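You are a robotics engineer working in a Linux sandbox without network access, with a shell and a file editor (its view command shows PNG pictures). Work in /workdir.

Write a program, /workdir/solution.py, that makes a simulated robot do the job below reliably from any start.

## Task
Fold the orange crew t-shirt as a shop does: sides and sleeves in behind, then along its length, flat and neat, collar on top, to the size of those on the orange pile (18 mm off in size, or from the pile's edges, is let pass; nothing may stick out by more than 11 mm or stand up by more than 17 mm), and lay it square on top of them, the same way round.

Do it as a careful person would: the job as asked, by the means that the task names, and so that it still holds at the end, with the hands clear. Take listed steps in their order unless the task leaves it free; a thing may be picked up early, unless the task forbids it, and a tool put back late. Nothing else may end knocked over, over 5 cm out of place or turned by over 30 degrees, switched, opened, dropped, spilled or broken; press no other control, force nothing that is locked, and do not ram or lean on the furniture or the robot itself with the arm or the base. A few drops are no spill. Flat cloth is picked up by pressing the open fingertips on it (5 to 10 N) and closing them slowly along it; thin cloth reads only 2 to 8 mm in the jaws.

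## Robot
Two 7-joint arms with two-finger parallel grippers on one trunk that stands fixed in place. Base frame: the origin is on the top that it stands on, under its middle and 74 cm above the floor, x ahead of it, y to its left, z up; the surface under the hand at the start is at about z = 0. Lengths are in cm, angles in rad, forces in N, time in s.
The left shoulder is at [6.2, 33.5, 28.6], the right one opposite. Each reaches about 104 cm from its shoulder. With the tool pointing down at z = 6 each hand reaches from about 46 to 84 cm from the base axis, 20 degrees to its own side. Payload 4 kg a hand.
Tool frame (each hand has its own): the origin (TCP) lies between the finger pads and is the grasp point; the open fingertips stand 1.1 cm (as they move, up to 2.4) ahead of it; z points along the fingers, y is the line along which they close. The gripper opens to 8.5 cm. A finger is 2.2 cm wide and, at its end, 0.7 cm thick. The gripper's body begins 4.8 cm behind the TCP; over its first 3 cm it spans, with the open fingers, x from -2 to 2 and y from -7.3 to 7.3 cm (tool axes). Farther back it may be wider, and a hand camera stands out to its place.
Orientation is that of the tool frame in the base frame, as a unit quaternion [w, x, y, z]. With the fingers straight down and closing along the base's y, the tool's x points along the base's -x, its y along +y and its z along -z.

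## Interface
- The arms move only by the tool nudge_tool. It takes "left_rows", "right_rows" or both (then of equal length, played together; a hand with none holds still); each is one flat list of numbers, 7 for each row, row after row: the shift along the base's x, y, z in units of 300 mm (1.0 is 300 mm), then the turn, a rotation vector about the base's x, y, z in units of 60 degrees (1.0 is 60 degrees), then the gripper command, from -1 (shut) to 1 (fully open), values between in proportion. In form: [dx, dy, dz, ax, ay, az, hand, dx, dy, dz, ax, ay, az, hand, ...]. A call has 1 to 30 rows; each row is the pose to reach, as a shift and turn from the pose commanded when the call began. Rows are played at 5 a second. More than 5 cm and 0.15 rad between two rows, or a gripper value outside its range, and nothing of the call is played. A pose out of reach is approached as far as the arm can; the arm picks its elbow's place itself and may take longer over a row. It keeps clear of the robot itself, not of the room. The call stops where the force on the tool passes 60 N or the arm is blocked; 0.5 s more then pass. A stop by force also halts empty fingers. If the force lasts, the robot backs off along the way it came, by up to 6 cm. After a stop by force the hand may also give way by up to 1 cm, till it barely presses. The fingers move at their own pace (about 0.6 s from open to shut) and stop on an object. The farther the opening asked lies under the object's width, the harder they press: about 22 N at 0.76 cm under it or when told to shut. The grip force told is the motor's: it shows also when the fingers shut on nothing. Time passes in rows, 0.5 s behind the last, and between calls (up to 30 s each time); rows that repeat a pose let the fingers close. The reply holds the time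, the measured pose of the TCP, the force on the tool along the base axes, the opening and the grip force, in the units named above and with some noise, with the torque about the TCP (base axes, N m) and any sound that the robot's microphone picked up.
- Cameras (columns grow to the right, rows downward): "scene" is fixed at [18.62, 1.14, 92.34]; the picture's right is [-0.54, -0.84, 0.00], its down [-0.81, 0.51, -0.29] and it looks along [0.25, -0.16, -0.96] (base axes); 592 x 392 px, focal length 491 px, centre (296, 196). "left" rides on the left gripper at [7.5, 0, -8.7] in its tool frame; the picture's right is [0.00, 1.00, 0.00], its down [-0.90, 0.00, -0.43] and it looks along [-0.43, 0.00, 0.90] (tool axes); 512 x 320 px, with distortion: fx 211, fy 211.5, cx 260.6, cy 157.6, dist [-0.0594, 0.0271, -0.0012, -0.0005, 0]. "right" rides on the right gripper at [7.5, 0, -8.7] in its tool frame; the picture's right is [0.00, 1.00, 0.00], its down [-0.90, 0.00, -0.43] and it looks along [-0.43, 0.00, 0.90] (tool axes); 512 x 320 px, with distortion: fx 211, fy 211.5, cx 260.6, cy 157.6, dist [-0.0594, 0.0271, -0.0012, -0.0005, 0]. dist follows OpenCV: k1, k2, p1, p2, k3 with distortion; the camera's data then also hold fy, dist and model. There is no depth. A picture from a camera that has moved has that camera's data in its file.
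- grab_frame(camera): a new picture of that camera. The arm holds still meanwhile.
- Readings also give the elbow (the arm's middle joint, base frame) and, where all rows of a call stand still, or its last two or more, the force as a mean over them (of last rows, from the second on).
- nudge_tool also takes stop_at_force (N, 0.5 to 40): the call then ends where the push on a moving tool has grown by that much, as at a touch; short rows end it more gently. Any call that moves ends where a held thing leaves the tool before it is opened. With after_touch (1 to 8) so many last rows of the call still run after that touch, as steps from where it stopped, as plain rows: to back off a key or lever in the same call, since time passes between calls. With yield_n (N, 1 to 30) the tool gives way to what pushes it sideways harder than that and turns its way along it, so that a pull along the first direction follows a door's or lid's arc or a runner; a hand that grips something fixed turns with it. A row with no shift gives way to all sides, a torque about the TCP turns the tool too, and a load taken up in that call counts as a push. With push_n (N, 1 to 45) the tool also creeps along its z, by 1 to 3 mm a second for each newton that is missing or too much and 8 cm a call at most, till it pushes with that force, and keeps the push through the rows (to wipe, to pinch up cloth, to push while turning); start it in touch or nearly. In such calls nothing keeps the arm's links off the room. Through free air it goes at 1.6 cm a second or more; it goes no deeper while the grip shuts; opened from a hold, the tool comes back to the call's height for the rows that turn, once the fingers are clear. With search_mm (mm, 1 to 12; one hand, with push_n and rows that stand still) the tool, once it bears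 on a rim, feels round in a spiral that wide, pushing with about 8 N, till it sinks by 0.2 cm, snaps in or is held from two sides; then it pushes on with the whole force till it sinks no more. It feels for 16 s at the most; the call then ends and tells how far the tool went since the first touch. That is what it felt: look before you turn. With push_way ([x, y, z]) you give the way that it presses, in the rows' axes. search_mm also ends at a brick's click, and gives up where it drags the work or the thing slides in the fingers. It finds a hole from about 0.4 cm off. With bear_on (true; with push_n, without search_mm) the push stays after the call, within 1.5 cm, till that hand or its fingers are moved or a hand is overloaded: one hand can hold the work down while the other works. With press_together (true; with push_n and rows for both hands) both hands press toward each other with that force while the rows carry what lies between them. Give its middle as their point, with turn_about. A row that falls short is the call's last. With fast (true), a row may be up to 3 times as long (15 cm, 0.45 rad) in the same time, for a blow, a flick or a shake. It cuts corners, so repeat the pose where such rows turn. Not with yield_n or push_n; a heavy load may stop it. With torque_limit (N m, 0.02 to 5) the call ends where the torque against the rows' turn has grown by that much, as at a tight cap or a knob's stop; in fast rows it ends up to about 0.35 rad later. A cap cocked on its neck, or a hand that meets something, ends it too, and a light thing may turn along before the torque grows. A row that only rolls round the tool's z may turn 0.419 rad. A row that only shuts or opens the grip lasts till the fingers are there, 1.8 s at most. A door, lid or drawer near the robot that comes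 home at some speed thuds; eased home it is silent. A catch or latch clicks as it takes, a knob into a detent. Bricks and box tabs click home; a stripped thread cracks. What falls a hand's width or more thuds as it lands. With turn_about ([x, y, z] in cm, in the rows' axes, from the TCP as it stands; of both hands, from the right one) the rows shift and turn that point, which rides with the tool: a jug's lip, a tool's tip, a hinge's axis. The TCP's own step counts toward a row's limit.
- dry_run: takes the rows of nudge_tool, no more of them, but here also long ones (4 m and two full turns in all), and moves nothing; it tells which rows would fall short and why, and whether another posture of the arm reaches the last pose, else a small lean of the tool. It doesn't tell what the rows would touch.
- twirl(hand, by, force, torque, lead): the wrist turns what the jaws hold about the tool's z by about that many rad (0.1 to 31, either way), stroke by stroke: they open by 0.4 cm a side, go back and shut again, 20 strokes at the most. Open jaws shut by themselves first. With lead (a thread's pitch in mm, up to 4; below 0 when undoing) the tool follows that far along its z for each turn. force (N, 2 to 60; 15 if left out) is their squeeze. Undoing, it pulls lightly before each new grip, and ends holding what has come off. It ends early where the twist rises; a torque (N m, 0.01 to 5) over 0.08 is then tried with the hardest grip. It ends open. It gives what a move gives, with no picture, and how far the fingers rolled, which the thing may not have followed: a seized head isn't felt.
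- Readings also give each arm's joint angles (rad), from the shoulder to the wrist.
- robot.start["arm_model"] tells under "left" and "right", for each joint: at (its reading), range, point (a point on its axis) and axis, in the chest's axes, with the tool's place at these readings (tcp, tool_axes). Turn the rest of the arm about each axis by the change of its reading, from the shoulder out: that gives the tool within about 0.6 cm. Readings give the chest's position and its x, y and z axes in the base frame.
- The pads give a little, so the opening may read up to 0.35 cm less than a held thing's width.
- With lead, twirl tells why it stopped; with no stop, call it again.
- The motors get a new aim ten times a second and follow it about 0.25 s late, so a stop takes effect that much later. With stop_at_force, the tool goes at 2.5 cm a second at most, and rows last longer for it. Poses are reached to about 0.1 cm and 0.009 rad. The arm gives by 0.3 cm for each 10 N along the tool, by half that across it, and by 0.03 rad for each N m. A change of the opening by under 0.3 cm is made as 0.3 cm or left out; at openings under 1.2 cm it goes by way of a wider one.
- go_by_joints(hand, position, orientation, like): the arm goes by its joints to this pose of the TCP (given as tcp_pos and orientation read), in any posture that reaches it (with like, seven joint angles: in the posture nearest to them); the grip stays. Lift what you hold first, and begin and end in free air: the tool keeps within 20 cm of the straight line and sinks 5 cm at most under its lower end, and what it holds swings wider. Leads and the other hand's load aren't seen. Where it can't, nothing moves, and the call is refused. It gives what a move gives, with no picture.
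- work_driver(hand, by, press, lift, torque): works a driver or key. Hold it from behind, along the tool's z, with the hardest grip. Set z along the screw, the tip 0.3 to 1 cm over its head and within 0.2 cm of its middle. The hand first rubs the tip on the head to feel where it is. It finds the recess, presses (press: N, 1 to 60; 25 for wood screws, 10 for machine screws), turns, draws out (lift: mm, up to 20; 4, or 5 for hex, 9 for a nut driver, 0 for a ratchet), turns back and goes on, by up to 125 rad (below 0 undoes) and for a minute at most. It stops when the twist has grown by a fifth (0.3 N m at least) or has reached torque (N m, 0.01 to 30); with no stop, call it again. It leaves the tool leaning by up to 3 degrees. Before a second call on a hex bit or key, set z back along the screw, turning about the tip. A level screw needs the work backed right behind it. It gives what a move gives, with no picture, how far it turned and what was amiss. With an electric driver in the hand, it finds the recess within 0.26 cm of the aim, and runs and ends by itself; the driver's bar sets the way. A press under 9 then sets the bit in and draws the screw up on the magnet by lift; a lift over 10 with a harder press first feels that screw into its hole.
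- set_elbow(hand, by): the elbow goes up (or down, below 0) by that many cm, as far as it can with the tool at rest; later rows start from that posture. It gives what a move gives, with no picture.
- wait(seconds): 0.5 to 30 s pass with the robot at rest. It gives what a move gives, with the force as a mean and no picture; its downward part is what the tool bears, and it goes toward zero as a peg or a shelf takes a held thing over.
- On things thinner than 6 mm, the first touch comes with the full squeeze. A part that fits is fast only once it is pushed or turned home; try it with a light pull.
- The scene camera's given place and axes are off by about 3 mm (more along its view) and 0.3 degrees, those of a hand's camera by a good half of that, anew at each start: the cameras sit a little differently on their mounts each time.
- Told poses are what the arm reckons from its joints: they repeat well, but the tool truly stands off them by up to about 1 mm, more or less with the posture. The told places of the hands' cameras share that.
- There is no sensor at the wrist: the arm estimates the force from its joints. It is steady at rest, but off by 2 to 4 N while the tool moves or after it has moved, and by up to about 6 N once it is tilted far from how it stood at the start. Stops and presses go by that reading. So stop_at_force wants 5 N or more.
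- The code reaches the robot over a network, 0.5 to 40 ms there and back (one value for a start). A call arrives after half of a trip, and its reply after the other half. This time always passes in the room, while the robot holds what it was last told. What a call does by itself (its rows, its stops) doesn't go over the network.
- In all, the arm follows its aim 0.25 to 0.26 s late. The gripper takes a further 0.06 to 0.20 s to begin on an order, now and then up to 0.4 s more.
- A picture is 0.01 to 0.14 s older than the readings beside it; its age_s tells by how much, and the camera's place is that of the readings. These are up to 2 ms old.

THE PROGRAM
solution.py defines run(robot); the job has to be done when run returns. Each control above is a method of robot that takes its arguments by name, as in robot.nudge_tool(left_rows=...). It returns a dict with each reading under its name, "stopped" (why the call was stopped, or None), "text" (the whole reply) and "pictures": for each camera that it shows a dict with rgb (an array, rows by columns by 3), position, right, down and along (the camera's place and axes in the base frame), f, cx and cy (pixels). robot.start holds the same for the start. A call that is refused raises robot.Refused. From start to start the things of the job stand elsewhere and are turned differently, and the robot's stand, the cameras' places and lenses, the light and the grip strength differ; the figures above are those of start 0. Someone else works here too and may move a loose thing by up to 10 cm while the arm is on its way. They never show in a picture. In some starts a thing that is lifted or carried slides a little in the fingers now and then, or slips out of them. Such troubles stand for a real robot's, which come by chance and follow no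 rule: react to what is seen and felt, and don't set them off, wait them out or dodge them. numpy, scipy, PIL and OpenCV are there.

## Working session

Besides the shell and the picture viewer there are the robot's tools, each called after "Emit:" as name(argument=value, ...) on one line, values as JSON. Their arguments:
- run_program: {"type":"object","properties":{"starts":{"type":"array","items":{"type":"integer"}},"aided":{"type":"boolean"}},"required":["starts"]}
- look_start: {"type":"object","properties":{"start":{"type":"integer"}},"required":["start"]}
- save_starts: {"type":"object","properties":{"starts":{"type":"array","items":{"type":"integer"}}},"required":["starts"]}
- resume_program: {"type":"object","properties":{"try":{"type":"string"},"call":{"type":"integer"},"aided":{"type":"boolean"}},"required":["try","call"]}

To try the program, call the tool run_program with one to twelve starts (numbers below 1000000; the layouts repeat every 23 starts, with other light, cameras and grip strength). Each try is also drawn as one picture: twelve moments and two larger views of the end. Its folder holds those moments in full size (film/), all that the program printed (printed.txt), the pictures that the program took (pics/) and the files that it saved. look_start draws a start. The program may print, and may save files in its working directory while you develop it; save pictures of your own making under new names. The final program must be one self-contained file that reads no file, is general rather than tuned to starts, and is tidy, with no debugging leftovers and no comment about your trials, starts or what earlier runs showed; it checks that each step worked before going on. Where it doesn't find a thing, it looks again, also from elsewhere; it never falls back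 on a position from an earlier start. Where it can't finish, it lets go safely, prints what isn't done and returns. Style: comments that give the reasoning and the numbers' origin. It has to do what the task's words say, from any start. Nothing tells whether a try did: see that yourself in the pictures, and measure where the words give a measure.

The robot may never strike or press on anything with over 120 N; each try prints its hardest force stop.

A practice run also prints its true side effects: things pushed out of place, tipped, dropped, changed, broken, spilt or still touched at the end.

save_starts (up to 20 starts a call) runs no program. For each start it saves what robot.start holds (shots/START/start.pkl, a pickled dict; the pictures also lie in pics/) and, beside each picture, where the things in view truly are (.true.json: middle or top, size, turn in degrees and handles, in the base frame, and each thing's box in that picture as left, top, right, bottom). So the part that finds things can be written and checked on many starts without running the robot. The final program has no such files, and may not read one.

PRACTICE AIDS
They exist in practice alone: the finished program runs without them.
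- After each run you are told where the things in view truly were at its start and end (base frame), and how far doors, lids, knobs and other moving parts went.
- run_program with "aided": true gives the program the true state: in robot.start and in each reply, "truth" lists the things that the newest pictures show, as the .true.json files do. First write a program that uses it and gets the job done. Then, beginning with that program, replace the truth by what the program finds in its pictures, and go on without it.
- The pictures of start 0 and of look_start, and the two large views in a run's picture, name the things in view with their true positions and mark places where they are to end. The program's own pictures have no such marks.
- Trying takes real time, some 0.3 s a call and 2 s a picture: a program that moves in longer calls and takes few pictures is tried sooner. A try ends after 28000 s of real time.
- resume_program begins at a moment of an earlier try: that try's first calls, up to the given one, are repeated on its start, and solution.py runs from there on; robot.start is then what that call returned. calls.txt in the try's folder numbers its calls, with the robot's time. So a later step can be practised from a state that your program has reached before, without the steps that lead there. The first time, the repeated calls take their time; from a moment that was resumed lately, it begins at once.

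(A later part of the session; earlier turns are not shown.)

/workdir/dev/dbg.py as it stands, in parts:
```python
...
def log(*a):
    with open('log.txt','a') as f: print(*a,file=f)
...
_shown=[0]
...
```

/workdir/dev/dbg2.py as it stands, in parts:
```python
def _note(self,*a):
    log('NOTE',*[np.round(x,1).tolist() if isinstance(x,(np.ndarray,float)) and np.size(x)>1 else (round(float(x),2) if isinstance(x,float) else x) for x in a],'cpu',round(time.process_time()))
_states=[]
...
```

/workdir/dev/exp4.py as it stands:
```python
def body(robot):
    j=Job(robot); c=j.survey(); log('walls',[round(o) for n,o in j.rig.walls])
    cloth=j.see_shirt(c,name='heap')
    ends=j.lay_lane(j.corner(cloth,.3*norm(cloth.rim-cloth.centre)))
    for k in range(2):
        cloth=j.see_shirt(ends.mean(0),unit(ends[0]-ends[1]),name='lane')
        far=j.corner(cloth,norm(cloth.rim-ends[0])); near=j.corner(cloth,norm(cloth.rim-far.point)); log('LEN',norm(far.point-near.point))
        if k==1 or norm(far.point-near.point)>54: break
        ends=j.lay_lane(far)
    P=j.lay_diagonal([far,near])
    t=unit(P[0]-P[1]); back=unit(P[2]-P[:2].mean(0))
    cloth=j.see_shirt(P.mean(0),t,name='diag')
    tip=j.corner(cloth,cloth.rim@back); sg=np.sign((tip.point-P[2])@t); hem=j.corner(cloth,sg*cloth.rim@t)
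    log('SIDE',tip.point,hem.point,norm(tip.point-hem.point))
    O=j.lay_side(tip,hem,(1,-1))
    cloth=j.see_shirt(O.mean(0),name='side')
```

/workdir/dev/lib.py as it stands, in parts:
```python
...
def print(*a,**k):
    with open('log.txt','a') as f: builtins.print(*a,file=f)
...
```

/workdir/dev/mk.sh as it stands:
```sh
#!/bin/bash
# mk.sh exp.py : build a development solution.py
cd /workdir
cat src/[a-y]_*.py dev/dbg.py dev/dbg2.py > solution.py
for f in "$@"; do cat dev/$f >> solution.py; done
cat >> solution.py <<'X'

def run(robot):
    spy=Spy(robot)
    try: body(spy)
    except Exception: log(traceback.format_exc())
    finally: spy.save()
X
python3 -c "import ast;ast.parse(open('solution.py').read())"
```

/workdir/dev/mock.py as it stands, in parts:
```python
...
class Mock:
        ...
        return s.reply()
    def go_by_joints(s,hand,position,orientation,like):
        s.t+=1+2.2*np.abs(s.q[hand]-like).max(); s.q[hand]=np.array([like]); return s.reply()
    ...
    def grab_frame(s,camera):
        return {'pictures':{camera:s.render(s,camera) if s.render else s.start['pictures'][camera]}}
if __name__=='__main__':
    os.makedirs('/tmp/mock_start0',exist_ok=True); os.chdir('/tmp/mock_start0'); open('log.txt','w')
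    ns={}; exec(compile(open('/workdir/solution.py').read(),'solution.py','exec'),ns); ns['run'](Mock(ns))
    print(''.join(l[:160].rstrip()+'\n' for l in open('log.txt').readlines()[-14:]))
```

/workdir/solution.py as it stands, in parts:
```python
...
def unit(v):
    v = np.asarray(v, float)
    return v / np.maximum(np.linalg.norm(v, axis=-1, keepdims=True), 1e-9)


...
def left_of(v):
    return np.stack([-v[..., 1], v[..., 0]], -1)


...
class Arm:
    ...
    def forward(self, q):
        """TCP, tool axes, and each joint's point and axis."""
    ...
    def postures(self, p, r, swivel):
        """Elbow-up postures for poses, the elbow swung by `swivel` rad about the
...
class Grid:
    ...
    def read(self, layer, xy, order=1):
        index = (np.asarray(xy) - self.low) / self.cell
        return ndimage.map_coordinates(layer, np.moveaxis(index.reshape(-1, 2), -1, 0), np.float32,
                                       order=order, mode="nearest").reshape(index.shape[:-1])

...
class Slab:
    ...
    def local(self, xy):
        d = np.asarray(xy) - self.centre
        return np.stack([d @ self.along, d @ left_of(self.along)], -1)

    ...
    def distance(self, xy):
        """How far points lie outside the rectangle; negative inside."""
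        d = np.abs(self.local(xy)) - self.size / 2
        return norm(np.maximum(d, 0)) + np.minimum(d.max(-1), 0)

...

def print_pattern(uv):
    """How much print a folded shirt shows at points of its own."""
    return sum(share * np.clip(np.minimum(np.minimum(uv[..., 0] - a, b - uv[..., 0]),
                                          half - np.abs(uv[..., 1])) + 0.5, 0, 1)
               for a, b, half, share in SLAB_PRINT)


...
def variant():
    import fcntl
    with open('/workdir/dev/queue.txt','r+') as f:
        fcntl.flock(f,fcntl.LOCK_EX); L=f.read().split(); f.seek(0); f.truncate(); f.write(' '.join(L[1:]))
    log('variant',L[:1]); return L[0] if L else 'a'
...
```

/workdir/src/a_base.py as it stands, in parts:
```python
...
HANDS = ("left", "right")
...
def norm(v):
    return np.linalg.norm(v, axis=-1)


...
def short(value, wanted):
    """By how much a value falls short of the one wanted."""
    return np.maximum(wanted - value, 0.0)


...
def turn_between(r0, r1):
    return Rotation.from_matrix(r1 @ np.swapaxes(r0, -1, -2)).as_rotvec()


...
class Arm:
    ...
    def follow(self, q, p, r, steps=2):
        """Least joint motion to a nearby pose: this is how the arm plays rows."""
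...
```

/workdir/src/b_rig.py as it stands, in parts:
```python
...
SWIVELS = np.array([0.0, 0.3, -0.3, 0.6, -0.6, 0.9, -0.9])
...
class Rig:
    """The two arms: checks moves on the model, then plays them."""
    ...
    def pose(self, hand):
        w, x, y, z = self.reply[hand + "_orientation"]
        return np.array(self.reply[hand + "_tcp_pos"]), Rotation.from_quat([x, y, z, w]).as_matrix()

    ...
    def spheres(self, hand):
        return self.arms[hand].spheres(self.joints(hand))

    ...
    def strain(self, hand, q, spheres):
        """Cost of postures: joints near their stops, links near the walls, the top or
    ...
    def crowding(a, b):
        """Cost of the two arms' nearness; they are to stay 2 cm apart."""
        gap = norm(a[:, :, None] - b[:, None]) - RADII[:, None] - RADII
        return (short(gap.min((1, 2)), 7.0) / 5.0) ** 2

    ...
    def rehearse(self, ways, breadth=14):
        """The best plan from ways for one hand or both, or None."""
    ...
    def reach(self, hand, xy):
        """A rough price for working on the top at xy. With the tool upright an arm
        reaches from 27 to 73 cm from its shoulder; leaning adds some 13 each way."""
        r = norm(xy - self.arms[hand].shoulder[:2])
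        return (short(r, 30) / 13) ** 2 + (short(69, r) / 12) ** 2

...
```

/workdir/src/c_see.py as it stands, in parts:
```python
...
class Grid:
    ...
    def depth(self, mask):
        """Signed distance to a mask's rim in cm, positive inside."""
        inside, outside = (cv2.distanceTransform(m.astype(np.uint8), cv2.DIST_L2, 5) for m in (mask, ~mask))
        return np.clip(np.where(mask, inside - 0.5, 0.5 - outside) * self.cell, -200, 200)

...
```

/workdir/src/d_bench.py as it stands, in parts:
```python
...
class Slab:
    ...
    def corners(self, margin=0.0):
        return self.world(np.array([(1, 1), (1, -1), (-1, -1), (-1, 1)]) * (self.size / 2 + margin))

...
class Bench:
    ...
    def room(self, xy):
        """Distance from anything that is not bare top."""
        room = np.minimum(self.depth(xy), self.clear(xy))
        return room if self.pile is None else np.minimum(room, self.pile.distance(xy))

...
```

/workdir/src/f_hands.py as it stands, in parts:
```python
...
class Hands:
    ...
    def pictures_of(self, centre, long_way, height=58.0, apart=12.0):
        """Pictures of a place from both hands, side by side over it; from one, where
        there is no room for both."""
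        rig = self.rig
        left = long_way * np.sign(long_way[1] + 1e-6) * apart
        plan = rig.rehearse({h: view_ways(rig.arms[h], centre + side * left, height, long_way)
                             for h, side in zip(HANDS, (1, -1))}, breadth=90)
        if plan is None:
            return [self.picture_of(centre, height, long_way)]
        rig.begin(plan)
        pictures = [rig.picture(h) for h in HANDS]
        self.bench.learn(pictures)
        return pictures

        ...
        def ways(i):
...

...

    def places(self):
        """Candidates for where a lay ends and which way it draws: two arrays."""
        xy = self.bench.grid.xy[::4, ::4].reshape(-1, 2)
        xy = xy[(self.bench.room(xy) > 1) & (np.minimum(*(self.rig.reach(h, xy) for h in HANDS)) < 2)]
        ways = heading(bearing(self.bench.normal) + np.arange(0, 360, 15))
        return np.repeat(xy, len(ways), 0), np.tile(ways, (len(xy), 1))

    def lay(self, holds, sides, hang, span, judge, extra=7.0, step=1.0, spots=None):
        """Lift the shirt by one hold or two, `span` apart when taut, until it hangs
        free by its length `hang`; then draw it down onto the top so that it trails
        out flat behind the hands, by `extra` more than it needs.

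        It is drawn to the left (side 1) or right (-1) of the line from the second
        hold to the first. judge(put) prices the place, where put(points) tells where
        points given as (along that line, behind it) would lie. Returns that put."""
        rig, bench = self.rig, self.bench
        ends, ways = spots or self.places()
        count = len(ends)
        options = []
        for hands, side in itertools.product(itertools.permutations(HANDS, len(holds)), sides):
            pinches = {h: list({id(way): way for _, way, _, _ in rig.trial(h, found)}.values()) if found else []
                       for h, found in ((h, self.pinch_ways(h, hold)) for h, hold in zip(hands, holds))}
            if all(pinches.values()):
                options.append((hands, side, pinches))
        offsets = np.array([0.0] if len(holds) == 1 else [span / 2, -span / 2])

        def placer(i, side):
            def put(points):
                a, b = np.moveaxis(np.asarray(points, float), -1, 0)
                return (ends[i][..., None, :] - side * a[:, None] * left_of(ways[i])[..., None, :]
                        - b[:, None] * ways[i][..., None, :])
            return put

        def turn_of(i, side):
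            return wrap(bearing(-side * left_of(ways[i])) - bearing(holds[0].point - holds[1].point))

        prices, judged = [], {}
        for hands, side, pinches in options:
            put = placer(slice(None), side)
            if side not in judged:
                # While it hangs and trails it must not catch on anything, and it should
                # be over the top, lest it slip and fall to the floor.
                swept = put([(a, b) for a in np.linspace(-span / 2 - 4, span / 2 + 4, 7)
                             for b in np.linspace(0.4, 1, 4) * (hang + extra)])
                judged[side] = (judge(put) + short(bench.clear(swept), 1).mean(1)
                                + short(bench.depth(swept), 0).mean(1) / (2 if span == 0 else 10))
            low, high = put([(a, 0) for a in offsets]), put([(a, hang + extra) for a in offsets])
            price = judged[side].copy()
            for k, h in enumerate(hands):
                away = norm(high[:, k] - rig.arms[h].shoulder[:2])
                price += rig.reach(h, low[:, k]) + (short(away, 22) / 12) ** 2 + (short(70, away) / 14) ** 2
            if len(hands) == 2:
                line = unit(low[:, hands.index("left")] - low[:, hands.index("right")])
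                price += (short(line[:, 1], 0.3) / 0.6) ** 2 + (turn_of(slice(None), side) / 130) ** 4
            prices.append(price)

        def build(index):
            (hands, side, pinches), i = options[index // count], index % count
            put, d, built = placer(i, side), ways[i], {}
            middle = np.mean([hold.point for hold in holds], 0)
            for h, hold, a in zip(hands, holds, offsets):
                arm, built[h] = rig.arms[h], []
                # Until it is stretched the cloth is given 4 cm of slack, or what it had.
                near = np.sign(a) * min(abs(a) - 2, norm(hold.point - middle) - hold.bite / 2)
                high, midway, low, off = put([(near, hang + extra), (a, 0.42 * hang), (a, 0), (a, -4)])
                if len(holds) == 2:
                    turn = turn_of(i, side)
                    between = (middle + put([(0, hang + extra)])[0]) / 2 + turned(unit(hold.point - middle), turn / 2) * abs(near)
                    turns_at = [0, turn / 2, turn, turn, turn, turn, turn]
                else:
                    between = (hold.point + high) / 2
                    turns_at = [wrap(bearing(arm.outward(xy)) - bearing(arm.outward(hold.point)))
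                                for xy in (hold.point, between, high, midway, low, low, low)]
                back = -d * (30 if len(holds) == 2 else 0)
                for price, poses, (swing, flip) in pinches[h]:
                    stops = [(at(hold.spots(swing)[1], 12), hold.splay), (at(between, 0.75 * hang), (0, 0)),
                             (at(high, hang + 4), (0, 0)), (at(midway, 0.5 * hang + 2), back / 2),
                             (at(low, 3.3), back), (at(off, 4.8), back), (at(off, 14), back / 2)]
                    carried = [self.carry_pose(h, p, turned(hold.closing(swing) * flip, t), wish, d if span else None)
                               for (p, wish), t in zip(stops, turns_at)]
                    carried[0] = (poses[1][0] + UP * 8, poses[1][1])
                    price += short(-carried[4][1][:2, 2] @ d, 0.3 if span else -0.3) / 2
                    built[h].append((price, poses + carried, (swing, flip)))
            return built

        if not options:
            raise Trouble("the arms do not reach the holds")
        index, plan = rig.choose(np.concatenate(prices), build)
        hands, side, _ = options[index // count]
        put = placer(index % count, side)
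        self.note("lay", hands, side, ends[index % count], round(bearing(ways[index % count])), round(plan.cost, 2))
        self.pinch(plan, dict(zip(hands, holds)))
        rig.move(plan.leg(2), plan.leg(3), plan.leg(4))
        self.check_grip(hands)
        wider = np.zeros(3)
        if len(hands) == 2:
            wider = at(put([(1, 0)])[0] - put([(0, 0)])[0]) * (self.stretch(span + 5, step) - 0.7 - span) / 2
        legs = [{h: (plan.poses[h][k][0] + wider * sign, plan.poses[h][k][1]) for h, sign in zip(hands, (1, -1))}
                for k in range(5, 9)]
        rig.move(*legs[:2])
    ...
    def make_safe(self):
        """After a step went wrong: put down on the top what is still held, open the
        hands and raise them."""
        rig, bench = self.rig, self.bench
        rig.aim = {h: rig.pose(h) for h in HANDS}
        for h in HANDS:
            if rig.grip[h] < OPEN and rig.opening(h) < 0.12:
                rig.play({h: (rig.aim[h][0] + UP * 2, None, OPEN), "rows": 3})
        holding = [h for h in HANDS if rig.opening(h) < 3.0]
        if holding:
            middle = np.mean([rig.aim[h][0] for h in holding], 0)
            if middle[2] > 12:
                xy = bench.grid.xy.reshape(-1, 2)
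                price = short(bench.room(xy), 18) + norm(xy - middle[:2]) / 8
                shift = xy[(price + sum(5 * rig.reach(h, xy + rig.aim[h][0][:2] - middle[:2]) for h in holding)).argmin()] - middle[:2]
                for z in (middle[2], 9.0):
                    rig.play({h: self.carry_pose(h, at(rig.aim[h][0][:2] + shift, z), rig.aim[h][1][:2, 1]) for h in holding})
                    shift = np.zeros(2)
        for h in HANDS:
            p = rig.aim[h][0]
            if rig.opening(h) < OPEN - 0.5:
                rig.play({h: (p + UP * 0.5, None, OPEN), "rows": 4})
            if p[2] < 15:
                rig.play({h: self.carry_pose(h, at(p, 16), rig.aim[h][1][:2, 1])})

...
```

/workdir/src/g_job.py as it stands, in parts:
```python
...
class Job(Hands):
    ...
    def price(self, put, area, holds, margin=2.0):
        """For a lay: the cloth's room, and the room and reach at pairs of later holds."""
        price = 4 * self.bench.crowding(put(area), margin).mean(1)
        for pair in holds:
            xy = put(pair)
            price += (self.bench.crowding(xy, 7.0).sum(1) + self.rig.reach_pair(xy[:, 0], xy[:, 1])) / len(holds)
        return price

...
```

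```bash
cd /workdir && cat > dev/sim.py <<'E'
# sim.py layouts : run solution.py on the kinematic mock with drawn pictures
import sys,os,time; sys.path.insert(0,'/workdir/dev')
from mock import Mock
import numpy as np,cv2,json
from scipy.spatial.transform import Rotation
LAY={0:(0,59,63,31.6,28.5,23,42,-2),1:(0,53.5,58,32,29,-30,33,-17),2:(-45,38.4,119,68.1,52.4,-54,52,32),3:(0,48.6,63,31.2,30,5,27,-8),4:(-45,38.4,82,46.7,35,-27,20,-4),5:(-45,38.4,119,75,51,-36,55,28),6:(0,48.6,48,29,21,6,27,-27),7:(-45,38.4,107,70.7,48.5,-40,42,21),8:(0,38.6,123,15,86,6,17,58),9:(-45,33.4,98,51.9,40.8,-71,36,14),10:(-45,43.5,108,69.5,47.1,-12,38,12),11:(-45,33.4,106,53,46,-28,41,15),12:(-45,43.5,113,72,53,-50,48,19),13:(-45,33.4,115,60,53.3,-52,52,23),14:(0,58.6,104,35.8,67.7,17,40,40),15:(-45,38.4,102,54.4,37.1,-66,37,11),16:(-45,33.4,117,67.7,53.9,-37,47,30),17:(-45,33.4,117,72,58,-36,56,38),18:(0,53.6,48,24.3,13.8,1,31,-23),19:(0,53.6,68,34.4,38.7,-23,32,3),20:(-45,38.4,112,66.6,41.2,-19,47,24),21:(-45,38.4,83,43.6,28.3,-71,27,0),22:(-45,38.4,112,67.5,50.9,-30,46,12)}
class Sim(Mock):
    def __init__(s,ns,L):
        super().__init__(ns,L,Sim.draw); a,s.d,s.end,px,py,pa,hx,hy=LAY[L]; H=ns['heading']; s.n=H(a); s.pile=ns['Slab']((px,py),H(pa),(23.7,21.5),4.1)
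        s.poly=np.array([hx,hy])+H(np.arange(0,360,40))*np.array([13,9,10,9,11,9,10,8,9])[:,None]; s.slab=None; s.z=0; s.rays={}
    def set_elbow(s,hand,by):
        p,R=s.A[hand].forward(s.q[hand])[:2]; s.q[hand]=s.A[hand].postures(p,R,np.array([.2])); return s.reply()
    def reply(s):
        r=super().reply()
        for h in s.A: r[h+'_elbow']=s.A[h].forward(s.q[h])[2][0,3].tolist()
        return r
    def draw(s,cam):
        d=dict(s.start['pictures'][cam]); ns=s.ns
        if cam!='scene':
            p,R=(v[0] for v in s.A[cam].forward(s.q[cam])[:2])
            d.update(position=p+R@[7.5,0,-8.7],right=R@[0,1,0],down=R@[-.902,0,-.432],along=R@[-.432,0,.902],dist=[0]*5)
        h,w=d['rgb'].shape[:2]; v,u=np.mgrid[:h,:w]
        ray=((u-d['cx'])/d['f'])[...,None]*d['right']+((v-d['cy'])/d.get('fy',d['f']))[...,None]*d['down']+d['along']; e=np.array(d['position'])
        hit=lambda z:e[:2]+ray[...,:2]*((z-e[2])/np.minimum(ray[...,2],-1e-2))[...,None]
        xy=hit(0); im=np.zeros((h,w,3),'f4'); im[:]=(190,152,108); dep=s.d-xy@s.n
        im[dep<0]=(185,136,93); im[(dep>82)|(xy@ns['left_of'](s.n)>s.end)]=(150,135,125)
        def slab(S,z):
            im[S.distance(hit(z-1.7 if z>3 else .5))<0]=(205,105,58); k=ns['print_pattern'](S.local(hit(z-.6)))[...,None]; im[:]=im*(1-k)+k*np.array([235,215,200])
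        slab(s.pile,4.1)
        if s.poly is not None:
            m=np.zeros((1000,1000),'u1'); cv2.fillPoly(m,[np.round((s.poly[:,::-1]+100)*4).astype('i4')],1); i=np.clip(np.round((hit(.5)+100)*4),0,999).astype(int)
            im[m[i[...,0],i[...,1]]>0]=(205,105,58)
        if s.slab is not None: slab(s.slab,s.slab.top)
        if getattr(s,'marks',None) is not None: k=ns['print_pattern'](s.marks.local(hit(.5)))[...,None]; im[:]=im*(1-k)+k*np.array([235,215,200])
        d['rgb']=im.astype('u1'); return d
def go(L):
    os.makedirs(f'/tmp/mock_start{L}',exist_ok=True); os.chdir(f'/tmp/mock_start{L}'); os.system('rm -f *')
    ns={}; exec(compile(open('/workdir/solution.py').read(),'solution.py','exec'),ns); m=Sim(ns,L); J=ns['Job']
    def hook(name,f):
        if not hasattr(J,name): return
        old=getattr(J,name)
        def new(self,*a,**k):
            r=old(self,*a,**k); f(r,self); return r
        setattr(J,name,new)
    exec(open('/workdir/dev/hooks.py').read(),{**ns,'hook':hook,'m':m})
    t=time.time(); ns['run'](m)
    L_=open('log.txt').readlines(); pat=sys.argv[2].split(',') if len(sys.argv)>2 else ['NOTE lay']
    return f'== {L} {time.time()-t:.0f}s\n'+''.join(l[:170].rstrip()+'\n' for l in L_ if any(p in l for p in pat))+(''.join(L_[-7:-2]) if any('Traceback' in l for l in L_) else '')
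if __name__=='__main__':
    from multiprocessing import Pool
    Ls=range(23) if sys.argv[1]=='all' else [int(x) for x in sys.argv[1].split(',')]
    with Pool(2) as p:
        for r in p.imap(go,Ls): print(r,end='',flush=True)
E
cat > dev/hooks.py <<'E'
def lane(r,j):
    d=unit(r[0]-r[1]); t=left_of(d); m.poly=np.array([r[0]+d,r[0]-d*15+t*7,r[1]+d*15+t*7,r[1]-d,r[1]+d*15-t*7,r[0]-d*15-t*7])
def diag(r,j):
    t=unit(r[0]-r[1]); m.poly=np.array([r[0],r[2]+t*10,r[1]])
def side(r,j): m.poly=r
hook('lay_lane',lane); hook('lay_diagonal',diag); hook('lay_side',side)
E
export OMP_NUM_THREADS=1 OPENBLAS_NUM_THREADS=1; python3 dev/sim.py 14,4 'NOTE,SEE,walls'
```

```text
== 14 16s
NOTE pile [35.8, 67.7] 16.92 [24.0, 21.7] 4.0 1.1214635 cpu 2
walls [22, 102, 79]
SEE heap area 279 print 0 unseen 0.0 centre [40.4 40.2]
NOTE lay ('left',) 1 [-6.0, 68.0] 134 0.04 cpu 3
SEE lane area 583 print 0 unseen 0.0 centre [13.1 48.2]
NOTE lay ('right', 'left') 1 [54.0, 24.0] -1 0.76 cpu 7
SEE diag area 1038 print 0 unseen 0.0 centre [42.3 20.9]
NOTE lay ('left', 'right') -1 [50.0, 4.0] 44 0.64 cpu 13
SEE side area 1724 print 0 unseen 0.0 centre [ 34.1 -12. ]
== 4 11s
NOTE pile [46.7, 35.0] -27.09 [23.9, 21.7] 4.0 1.0932692 cpu 2
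walls [42, 80, 73]
SEE heap area 281 print 0 unseen 0.0 centre [20.4 -3.8]
NOTE lay ('left',) 1 [22.0, 4.0] -89 0.03 cpu 3
SEE lane area 588 print 0 unseen 0.0 centre [21.8 31.5]
    index, plan = rig.choose(np.concatenate(prices), build)
                  ~~~~~~~~~~^^^^^^^^^^^^^^^^^^^^^^^^^^^^^^^
  File "solution.py", line 350, in choose
    raise Trouble("the arms do not reach")
Trouble: the arms do not reach
```

```bash
cd /workdir && cat >> dev/dbg2.py <<'E'
def why(g,ways):
    out=[];T={}
    for h,W in ways.items():
        arm=g.arms[h]; best=None
        for price,poses,note in W:
            for sw in SWIVELS:
                q=arm.postures(poses[0][0][None],poses[0][1][None],np.array([sw])); row=[]
                for k,(p,r) in enumerate(poses):
                    p0,r0=poses[max(k-1,0)]; w=(0,'')
                    for f in(.25,.5,.75,1):
                        goal=p0+(p-p0)*f; q=arm.follow(q,goal[None],(Rotation.from_rotvec(turn_between(r0,r)*f).as_matrix()@r0)[None],3); s=arm.spheres(q)
                        m=np.minimum(q-arm.low,arm.high-q)[0]; wl=g.walls; g.walls=[]; a=g.strain(h,q,s)[0]; g.walls=wl; b=g.strain(h,q,s)[0]-a; j=(short(m,.2)/.15).max()**2
                        c={'j%d'%m.argmin():j,'wall':b,'near':a-j,'miss':3*short(.3,norm(arm.forward(q)[0][0]-goal))}; kk=max(c,key=c.get); w=max(w,(sum(c.values()),kk))
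                    row.append(w)
                if best is None or max(row)[0]<max(best)[0]: best=row; P=poses
        out.append(h+' '+' '.join(f'{k}:{v:.1f}{n}@{np.round(P[k][0]).tolist()}' for k,(v,n) in enumerate(best) if v>.7) if best else h+' noway')
    return ' | '.join(out)
_choose=Rig.choose
def _ch(self,prices,build,*a,**k):
    try: return _choose(self,prices,build,*a,**k)
    except Trouble:
        for i in np.argsort(prices)[[0,3,12,40] if len(prices)>40 else [0]]: log('WHY',round(float(prices[i]),2),why(self,build(i)))
        raise
Rig.choose=_ch
E
python3 - <<'E'
s=open('/workdir/src/f_hands.py').read()
s=s.replace('''            price = judged[side].copy()
''','''            # On the way there it hangs under the hands, and must pass the columns.
            start = np.array([hold.point for hold in holds])
            passing = np.concatenate([start + (high - start) * f for f in (0.25, 0.5, 0.75)], 1)
            if len(holds) == 2:
                passing = (passing[:, ::2, None] + (passing[:, 1::2] - passing[:, ::2])[:, :, None]
                           * np.linspace(0, 1, 5)[:, None]).reshape(count, -1, 2)
            price = judged[side] + short(norm(passing[:, :, None] - bench.columns).min((1, 2)), 14) / 6
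''')
open('/workdir/src/f_hands.py','w').write(s)
s=open('/workdir/src/g_job.py').read()
s=s.replace('''        price = 4 * self.bench.crowding(put(area), margin).mean(1)
''','''        xy = put(area)
        price = 4 * self.bench.crowding(xy, margin).mean(1) + short(xy[..., 0], 12).mean(1) / 8    # best before the arms
''')
open('/workdir/src/g_job.py','w').write(s)
E
dev/mk.sh exp4.py; export OMP_NUM_THREADS=1 OPENBLAS_NUM_THREADS=1; sed -i 's/l\[:170\]/l[:220]/; s/L_\[-7:-2\]/L_[-3:-2]/' dev/sim.py; python3 dev/sim.py all 'NOTE lay,WHY'
```

```text
== 0 18s
NOTE lay ('right',) 1 [22.0, -68.0] -106 0.03 cpu 3
NOTE lay ('left', 'right') -1 [54.0, -24.0] -1 0.87 cpu 6
NOTE lay ('right', 'left') 1 [50.0, -24.0] -46 1.87 cpu 15
== 1 21s
NOTE lay ('right',) 1 [22.0, -80.0] -105 0.05 cpu 3
NOTE lay ('left', 'right') 1 [14.0, -36.0] -135 1.69 cpu 7
NOTE lay ('right', 'left') -1 [6.0, -40.0] -150 2.18 cpu 17
== 2 14s
NOTE lay ('left',) 1 [18.0, -4.0] -135 0.01 cpu 21
NOTE lay ('left', 'right') 1 [26.0, 32.0] 150 1.24 cpu 25
NOTE lay ('right', 'left') 1 [62.0, 12.0] -30 0.96 cpu 31
== 3 18s
NOTE lay ('right',) 1 [22.0, -76.0] -105 0.04 cpu 24
NOTE lay ('left', 'right') 1 [10.0, -40.0] -135 1.36 cpu 26
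NOTE lay ('right', 'left') -1 [2.0, -40.0] 180 2.23 cpu 35
== 4 20s
NOTE lay ('left',) 1 [22.0, 4.0] -89 0.03 cpu 35
NOTE lay ('left', 'right') 1 [18.0, 28.0] 106 2.98 cpu 39
NOTE lay ('right', 'left') 1 [46.0, -4.0] -75 2.24 cpu 49
== 5 12s
NOTE lay ('left',) 1 [18.0, -4.0] -135 0.01 cpu 40
NOTE lay ('left', 'right') 1 [26.0, 32.0] 150 1.25 cpu 44
NOTE lay ('right', 'left') 1 [62.0, 12.0] -30 0.52 cpu 48
== 6 20s
NOTE lay ('right',) 1 [22.0, -80.0] -106 0.02 cpu 52
NOTE lay ('left', 'right') 1 [6.0, -44.0] -136 1.39 cpu 54
NOTE lay ('right', 'left') -1 [-2.0, -44.0] -150 2.67 cpu 63
== 7 14s
NOTE lay ('left',) 1 [18.0, -4.0] -136 0.02 cpu 53
NOTE lay ('left', 'right') 1 [26.0, 32.0] 150 1.23 cpu 57
NOTE lay ('right', 'left') 1 [62.0, 16.0] -16 1.3 cpu 63
== 8 15s
NOTE lay ('left',) 1 [22.0, 4.0] -90 0.03 cpu 67
NOTE lay ('left', 'right') 1 [6.0, 40.0] 120 1.81 cpu 68
NOTE lay ('right', 'left') -1 [-6.0, 40.0] 164 1.97 cpu 76
== 9 20s
NOTE lay ('left',) 1 [22.0, 4.0] -90 0.02 cpu 69
NOTE lay ('left', 'right') 1 [14.0, 36.0] 134 1.23 cpu 71
NOTE lay ('right', 'left') 1 [66.0, 28.0] -30 2.95 cpu 83
== 10 26s
NOTE lay ('left',) 1 [22.0, -4.0] -150 0.02 cpu 81
NOTE lay ('left', 'right') -1 [46.0, 4.0] -30 0.68 cpu 86
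NOTE lay ('left', 'right') -1 [70.0, 12.0] -15 2.56 cpu 101
== 11 18s
NOTE lay ('left',) 1 [22.0, 4.0] -90 0.02 cpu 87
NOTE lay ('left', 'right') 1 [14.0, 36.0] 135 1.19 cpu 89
NOTE lay ('right', 'left') -1 [10.0, 40.0] 120 2.22 cpu 98
== 12 12s
NOTE lay ('left',) 1 [18.0, -4.0] -150 0.02 cpu 105
NOTE lay ('left', 'right') 1 [30.0, 28.0] 150 1.09 cpu 109
NOTE lay ('right', 'left') 1 [58.0, 4.0] -30 0.5 cpu 113
== 13 25s
NOTE lay ('left',) 1 [22.0, -4.0] -105 0.02 cpu 103
NOTE lay ('left', 'right') 1 [22.0, 36.0] 150 1.02 cpu 106
NOTE lay ('right', 'left') -1 [34.0, 48.0] 120 2.31 cpu 123
== 14 52s
NOTE lay ('left',) 1 [22.0, -4.0] -121 0.02 cpu 117
NOTE lay ('left', 'right') -1 [54.0, 24.0] -1 0.75 cpu 119
WHY 0.21 right  | left
WHY 0.31 right  | left
WHY 0.5 right 0:1.7j6@[20.0, 34.0, 11.0] 1:1.6j6@[20.0, 34.0, 2.0] 2:1.6j6@[20.0, 34.0, 10.0] 3:1.8j6@[35.0, 19.0, 38.0] 4:15.1miss@[47.0, 3.0, 54.0] 5:12.7miss@[19.0, 18.0, 27.0] | left
WHY 0.73 right  | left 6:23.0miss@[23.0, 43.0, 3.0] 7:3.2wall@[20.0, 45.0, 5.0] 8:20.5miss@[20.0, 45.0, 14.0]
Trouble: the arms do not reach
== 15 19s
NOTE lay ('left',) 1 [22.0, 4.0] -92 0.02 cpu 127
NOTE lay ('left', 'right') 1 [18.0, 32.0] 134 1.76 cpu 130
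NOTE lay ('right', 'left') 1 [62.0, 20.0] -16 1.39 cpu 140
== 16 24s
NOTE lay ('left',) 1 [18.0, -4.0] -135 0.02 cpu 144
NOTE lay ('left', 'right') 1 [22.0, 36.0] 150 1.04 cpu 148
NOTE lay ('right', 'left') 1 [66.0, 28.0] 0 2.13 cpu 165
== 17 17s
NOTE lay ('left',) 1 [22.0, -4.0] -135 0.01 cpu 166
NOTE lay ('left', 'right') 1 [18.0, 36.0] 136 1.11 cpu 170
NOTE lay ('right', 'left') 1 [62.0, 20.0] -15 0.71 cpu 178
== 18 21s
NOTE lay ('right',) 1 [22.0, -80.0] -103 0.02 cpu 169
NOTE lay ('left', 'right') 1 [10.0, -44.0] -134 1.49 cpu 172
NOTE lay ('right', 'left') -1 [2.0, -40.0] -149 3.06 cpu 183
== 19 18s
NOTE lay ('right',) 1 [22.0, -64.0] -105 0.03 cpu 182
NOTE lay ('left', 'right') 1 [10.0, -44.0] -135 1.59 cpu 186
NOTE lay ('right', 'left') -1 [6.0, -40.0] -150 2.16 cpu 193
== 20 17s
NOTE lay ('left',) 1 [22.0, -4.0] -105 0.02 cpu 188
NOTE lay ('left', 'right') 1 [26.0, 32.0] 150 1.24 cpu 192
NOTE lay ('right', 'left') 1 [54.0, 4.0] -30 1.26 cpu 201
== 21 23s
NOTE lay ('left',) 1 [22.0, 4.0] -90 0.04 cpu 199
NOTE lay ('left', 'right') 1 [26.0, 32.0] 135 3.22 cpu 204
NOTE lay ('right', 'left') 1 [62.0, 12.0] -30 2.77 cpu 218
== 22 15s
NOTE lay ('left',) 1 [18.0, -4.0] -135 0.01 cpu 205
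NOTE lay ('left', 'right') 1 [26.0, 32.0] 150 1.25 cpu 209
NOTE lay ('right', 'left') 1 [62.0, 16.0] -15 1.24 cpu 215
```

```bash
cd /workdir && python3 - <<'E'
s=open('/workdir/src/f_hands.py').read()
s=s.replace('''            if all(pinches.values()):
                options.append((hands, side, pinches))
''','''            plan = rig.rehearse(pinches)
            if plan:
                options.append((hands, side, pinches, plan.cost))
''').replace("for hands, side, pinches in options:","for hands, side, pinches, cost in options:").replace("price = judged[side] + short(norm(passing","price = cost / 2 + judged[side] + short(norm(passing").replace("(hands, side, pinches), i = options","(hands, side, pinches, _), i = options").replace("hands, side, _ = options[index","hands, side, *_ = options[index")
s=s.replace('''    def places(self):''','''    def home(self):
        """The roomiest place that both hands reach."""
        xy = self.bench.grid.xy.reshape(-1, 2)
        price = short(self.bench.room(xy), 25) / 10 + sum(self.rig.reach(h, xy) for h in HANDS)
        return xy[(price + np.abs(xy[:, 1]) / 50 + short(xy[:, 0], 15)).argmin()]

    def places(self):''')
s=s.replace('''                xy = bench.grid.xy.reshape(-1, 2)
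                price = short(bench.room(xy), 18) + norm(xy - middle[:2]) / 8
                shift = xy[(price + sum(5 * rig.reach(h, xy + rig.aim[h][0][:2] - middle[:2]) for h in holding)).argmin()] - middle[:2]
''','''                shift = self.home() - middle[:2]
''').replace('''        rig, bench = self.rig, self.bench
        rig.aim = {h: rig.pose(h) for h in HANDS}''','''        rig = self.rig
        rig.aim = {h: rig.pose(h) for h in HANDS}''')
s=s.replace('''round(plan.cost, 2))
''','''round(plan.cost, 2), np.concatenate(prices)[index], judged[side][index % count], plan)
''')
open('/workdir/src/f_hands.py','w').write(s)
s=open('/workdir/src/g_job.py').read()
s=s.replace('''short(xy[..., 0], 12).mean(1) / 8    # best before the arms''','''(norm(xy.mean(1) - self.home()) / 35) ** 2''')
open('/workdir/src/g_job.py','w').write(s)
s=open('/workdir/dev/dbg2.py').read()
s=s.replace('''def _note(self,*a):
''','''def plan_pic(self,plan,name,poly=None):
    b=self.bench; k=2; g=b.grid; im=np.stack([(b.depth(g.xy)>0)*(90+90*(b.clearance>0))]*3,-1).astype('u1'); im=np.ascontiguousarray(cv2.resize(im,None,fx=k,fy=k)[::-1,::-1])
    px=lambda p:(int((g.shape[1]-.5-(p[1]-g.low[1]))*k),int((g.shape[0]-.5-(p[0]-g.low[0]))*k))
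    cv2.fillPoly(im,[np.array([px(p) for p in b.pile.corners()])],(60,120,200))
    if poly is not None: cv2.polylines(im,[np.array([px(p) for p in poly])],True,(0,0,0),1)
    for h,P in plan.poses.items():
        c=(255,0,0) if h=='left' else (0,0,255); cv2.polylines(im,[np.array([px(p) for p,r in P])],False,c,1); cv2.circle(im,px(P[0][0]),4,c,1); cv2.circle(im,px(max(P,key=lambda t:t[0][2])[0]),3,c,-1)
    _shown[0]+=1; cv2.imwrite(f'plan_{_shown[0]:02d}_{name}.png',im[40:-40,30:-30])
def _note(self,*a):
    if isinstance(a[-1],Plan): plan_pic(self,a[-1],a[0],getattr(self,'poly',None)); a=a[:-1]
''')
open('/workdir/dev/dbg2.py','w').write(s)
E
cat > dev/plans.py <<'E'
import sys,glob,cv2,numpy as np
ims=[]
for L in sys.argv[1].split(','):
    for f in sorted(glob.glob(f'/tmp/mock_start{L}/plan_*.png'))[int(sys.argv[3]) if len(sys.argv)>3 else 0:]:
        im=cv2.resize(cv2.imread(f),None,fx=.75,fy=.75,interpolation=cv2.INTER_AREA); cv2.putText(im,L+' '+f.split('_')[-1][:-4],(3,14),0,.5,(0,255,255),1); ims.append(im)
c=int(sys.argv[2])
while len(ims)%c: ims.append(ims[0]*0)
cv2.imwrite('/workdir/dev/v.png',np.vstack([np.hstack(ims[i:i+c]) for i in range(0,len(ims),c)]))
E
dev/mk.sh exp4.py; export OMP_NUM_THREADS=1 OPENBLAS_NUM_THREADS=1; python3 dev/sim.py 0,1,2,4,6,8,9,10,14,21 'NOTE lay,WHY'; python3 dev/plans.py 0,1,2,4,6,8,9,10,14,21 6
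```

```text
== 0 13s
NOTE lay ('right',) 1 [38.0, -44.0] -91 0.1 0.07 0.05 cpu 3
NOTE lay ('left', 'right') -1 [54.0, -24.0] -1 1.07 1.02 0.95 cpu 7
NOTE lay ('right', 'left') 1 [54.0, 4.0] 44 1.37 0.91 0.4 cpu 11
== 1 19s
NOTE lay ('right',) 1 [38.0, -44.0] -75 0.08 0.06 0.04 cpu 3
NOTE lay ('left', 'right') 1 [14.0, -32.0] -105 1.04 0.92 0.84 cpu 7
NOTE lay ('right', 'left') 1 [50.0, 12.0] 45 2.2 1.8 1.13 cpu 18
== 2 17s
NOTE lay ('left',) 1 [42.0, 40.0] 76 0.06 0.04 0.04 cpu 15
NOTE lay ('right', 'left') -1 [26.0, 32.0] 150 1.55 0.89 0.85 cpu 20
NOTE lay ('left', 'right') -1 [66.0, 16.0] -15 1.55 0.95 0.53 cpu 27
== 4 52s
NOTE lay ('left',) 1 [62.0, 20.0] 30 0.31 0.29 0.28 cpu 22
NOTE lay ('right', 'left') -1 [18.0, 28.0] 106 3.0 1.89 1.67 cpu 26
WHY 1.31 left  | right
WHY 1.53 right  | left 4:1.8j6@[62.0, -10.0, 54.0] 5:1.8j6@[48.0, 19.0, 27.0] 6:22.4wall@[37.0, 37.0, 3.0] 7:18.2wall@[35.0, 40.0, 5.0] 8:5.9wall@[35.0, 40.0, 14.0]
WHY 1.83 left  | right
WHY 2.08 left  | right 7:1.0wall@[-4.0, 48.0, 5.0] 8:1.0wall@[-4.0, 48.0, 14.0]
Trouble: the arms do not reach
== 6 21s
NOTE lay ('right',) 1 [30.0, -52.0] -90 0.17 0.14 0.13 cpu 31
NOTE lay ('left', 'right') 1 [14.0, -32.0] -106 1.38 1.1 0.95 cpu 33
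NOTE lay ('right', 'left') -1 [2.0, -52.0] -120 3.49 1.81 1.05 cpu 48
== 8 17s
NOTE lay ('left',) 1 [30.0, 48.0] 74 0.46 0.42 0.39 cpu 52
NOTE lay ('right', 'left') -1 [6.0, 40.0] 120 2.26 1.86 1.68 cpu 55
NOTE lay ('right', 'left') 1 [30.0, 40.0] 15 2.46 1.76 1.62 cpu 63
== 9 14s
NOTE lay ('left',) 1 [30.0, 52.0] 90 0.15 0.13 0.13 cpu 69
NOTE lay ('right', 'left') -1 [14.0, 36.0] 134 1.23 0.76 0.73 cpu 71
NOTE lay ('left', 'right') 1 [10.0, 44.0] 104 3.33 1.27 0.99 cpu 78
== 10 14s
NOTE lay ('left',) 1 [62.0, 24.0] 30 0.08 0.07 0.06 cpu 72
NOTE lay ('right', 'left') 1 [46.0, 4.0] -30 0.82 0.72 0.67 cpu 75
NOTE lay ('left', 'right') 1 [22.0, 24.0] 150 2.21 0.95 0.47 cpu 82
== 14 18s
NOTE lay ('left',) 1 [34.0, -28.0] -91 0.05 0.03 0.03 cpu 83
NOTE lay ('left', 'right') -1 [50.0, 8.0] -16 1.23 1.14 0.99 cpu 89
NOTE lay ('right', 'left') 1 [50.0, -24.0] -46 2.22 1.31 0.63 cpu 95
== 21 9s
NOTE lay ('left',) 1 [-18.0, -20.0] -165 0.37 0.36 0.35 cpu 86
NOTE lay ('left', 'right') -1 [-2.0, -32.0] -45 3.0 1.85 1.77 cpu 90
Trouble: the arms do not reach the holds
```

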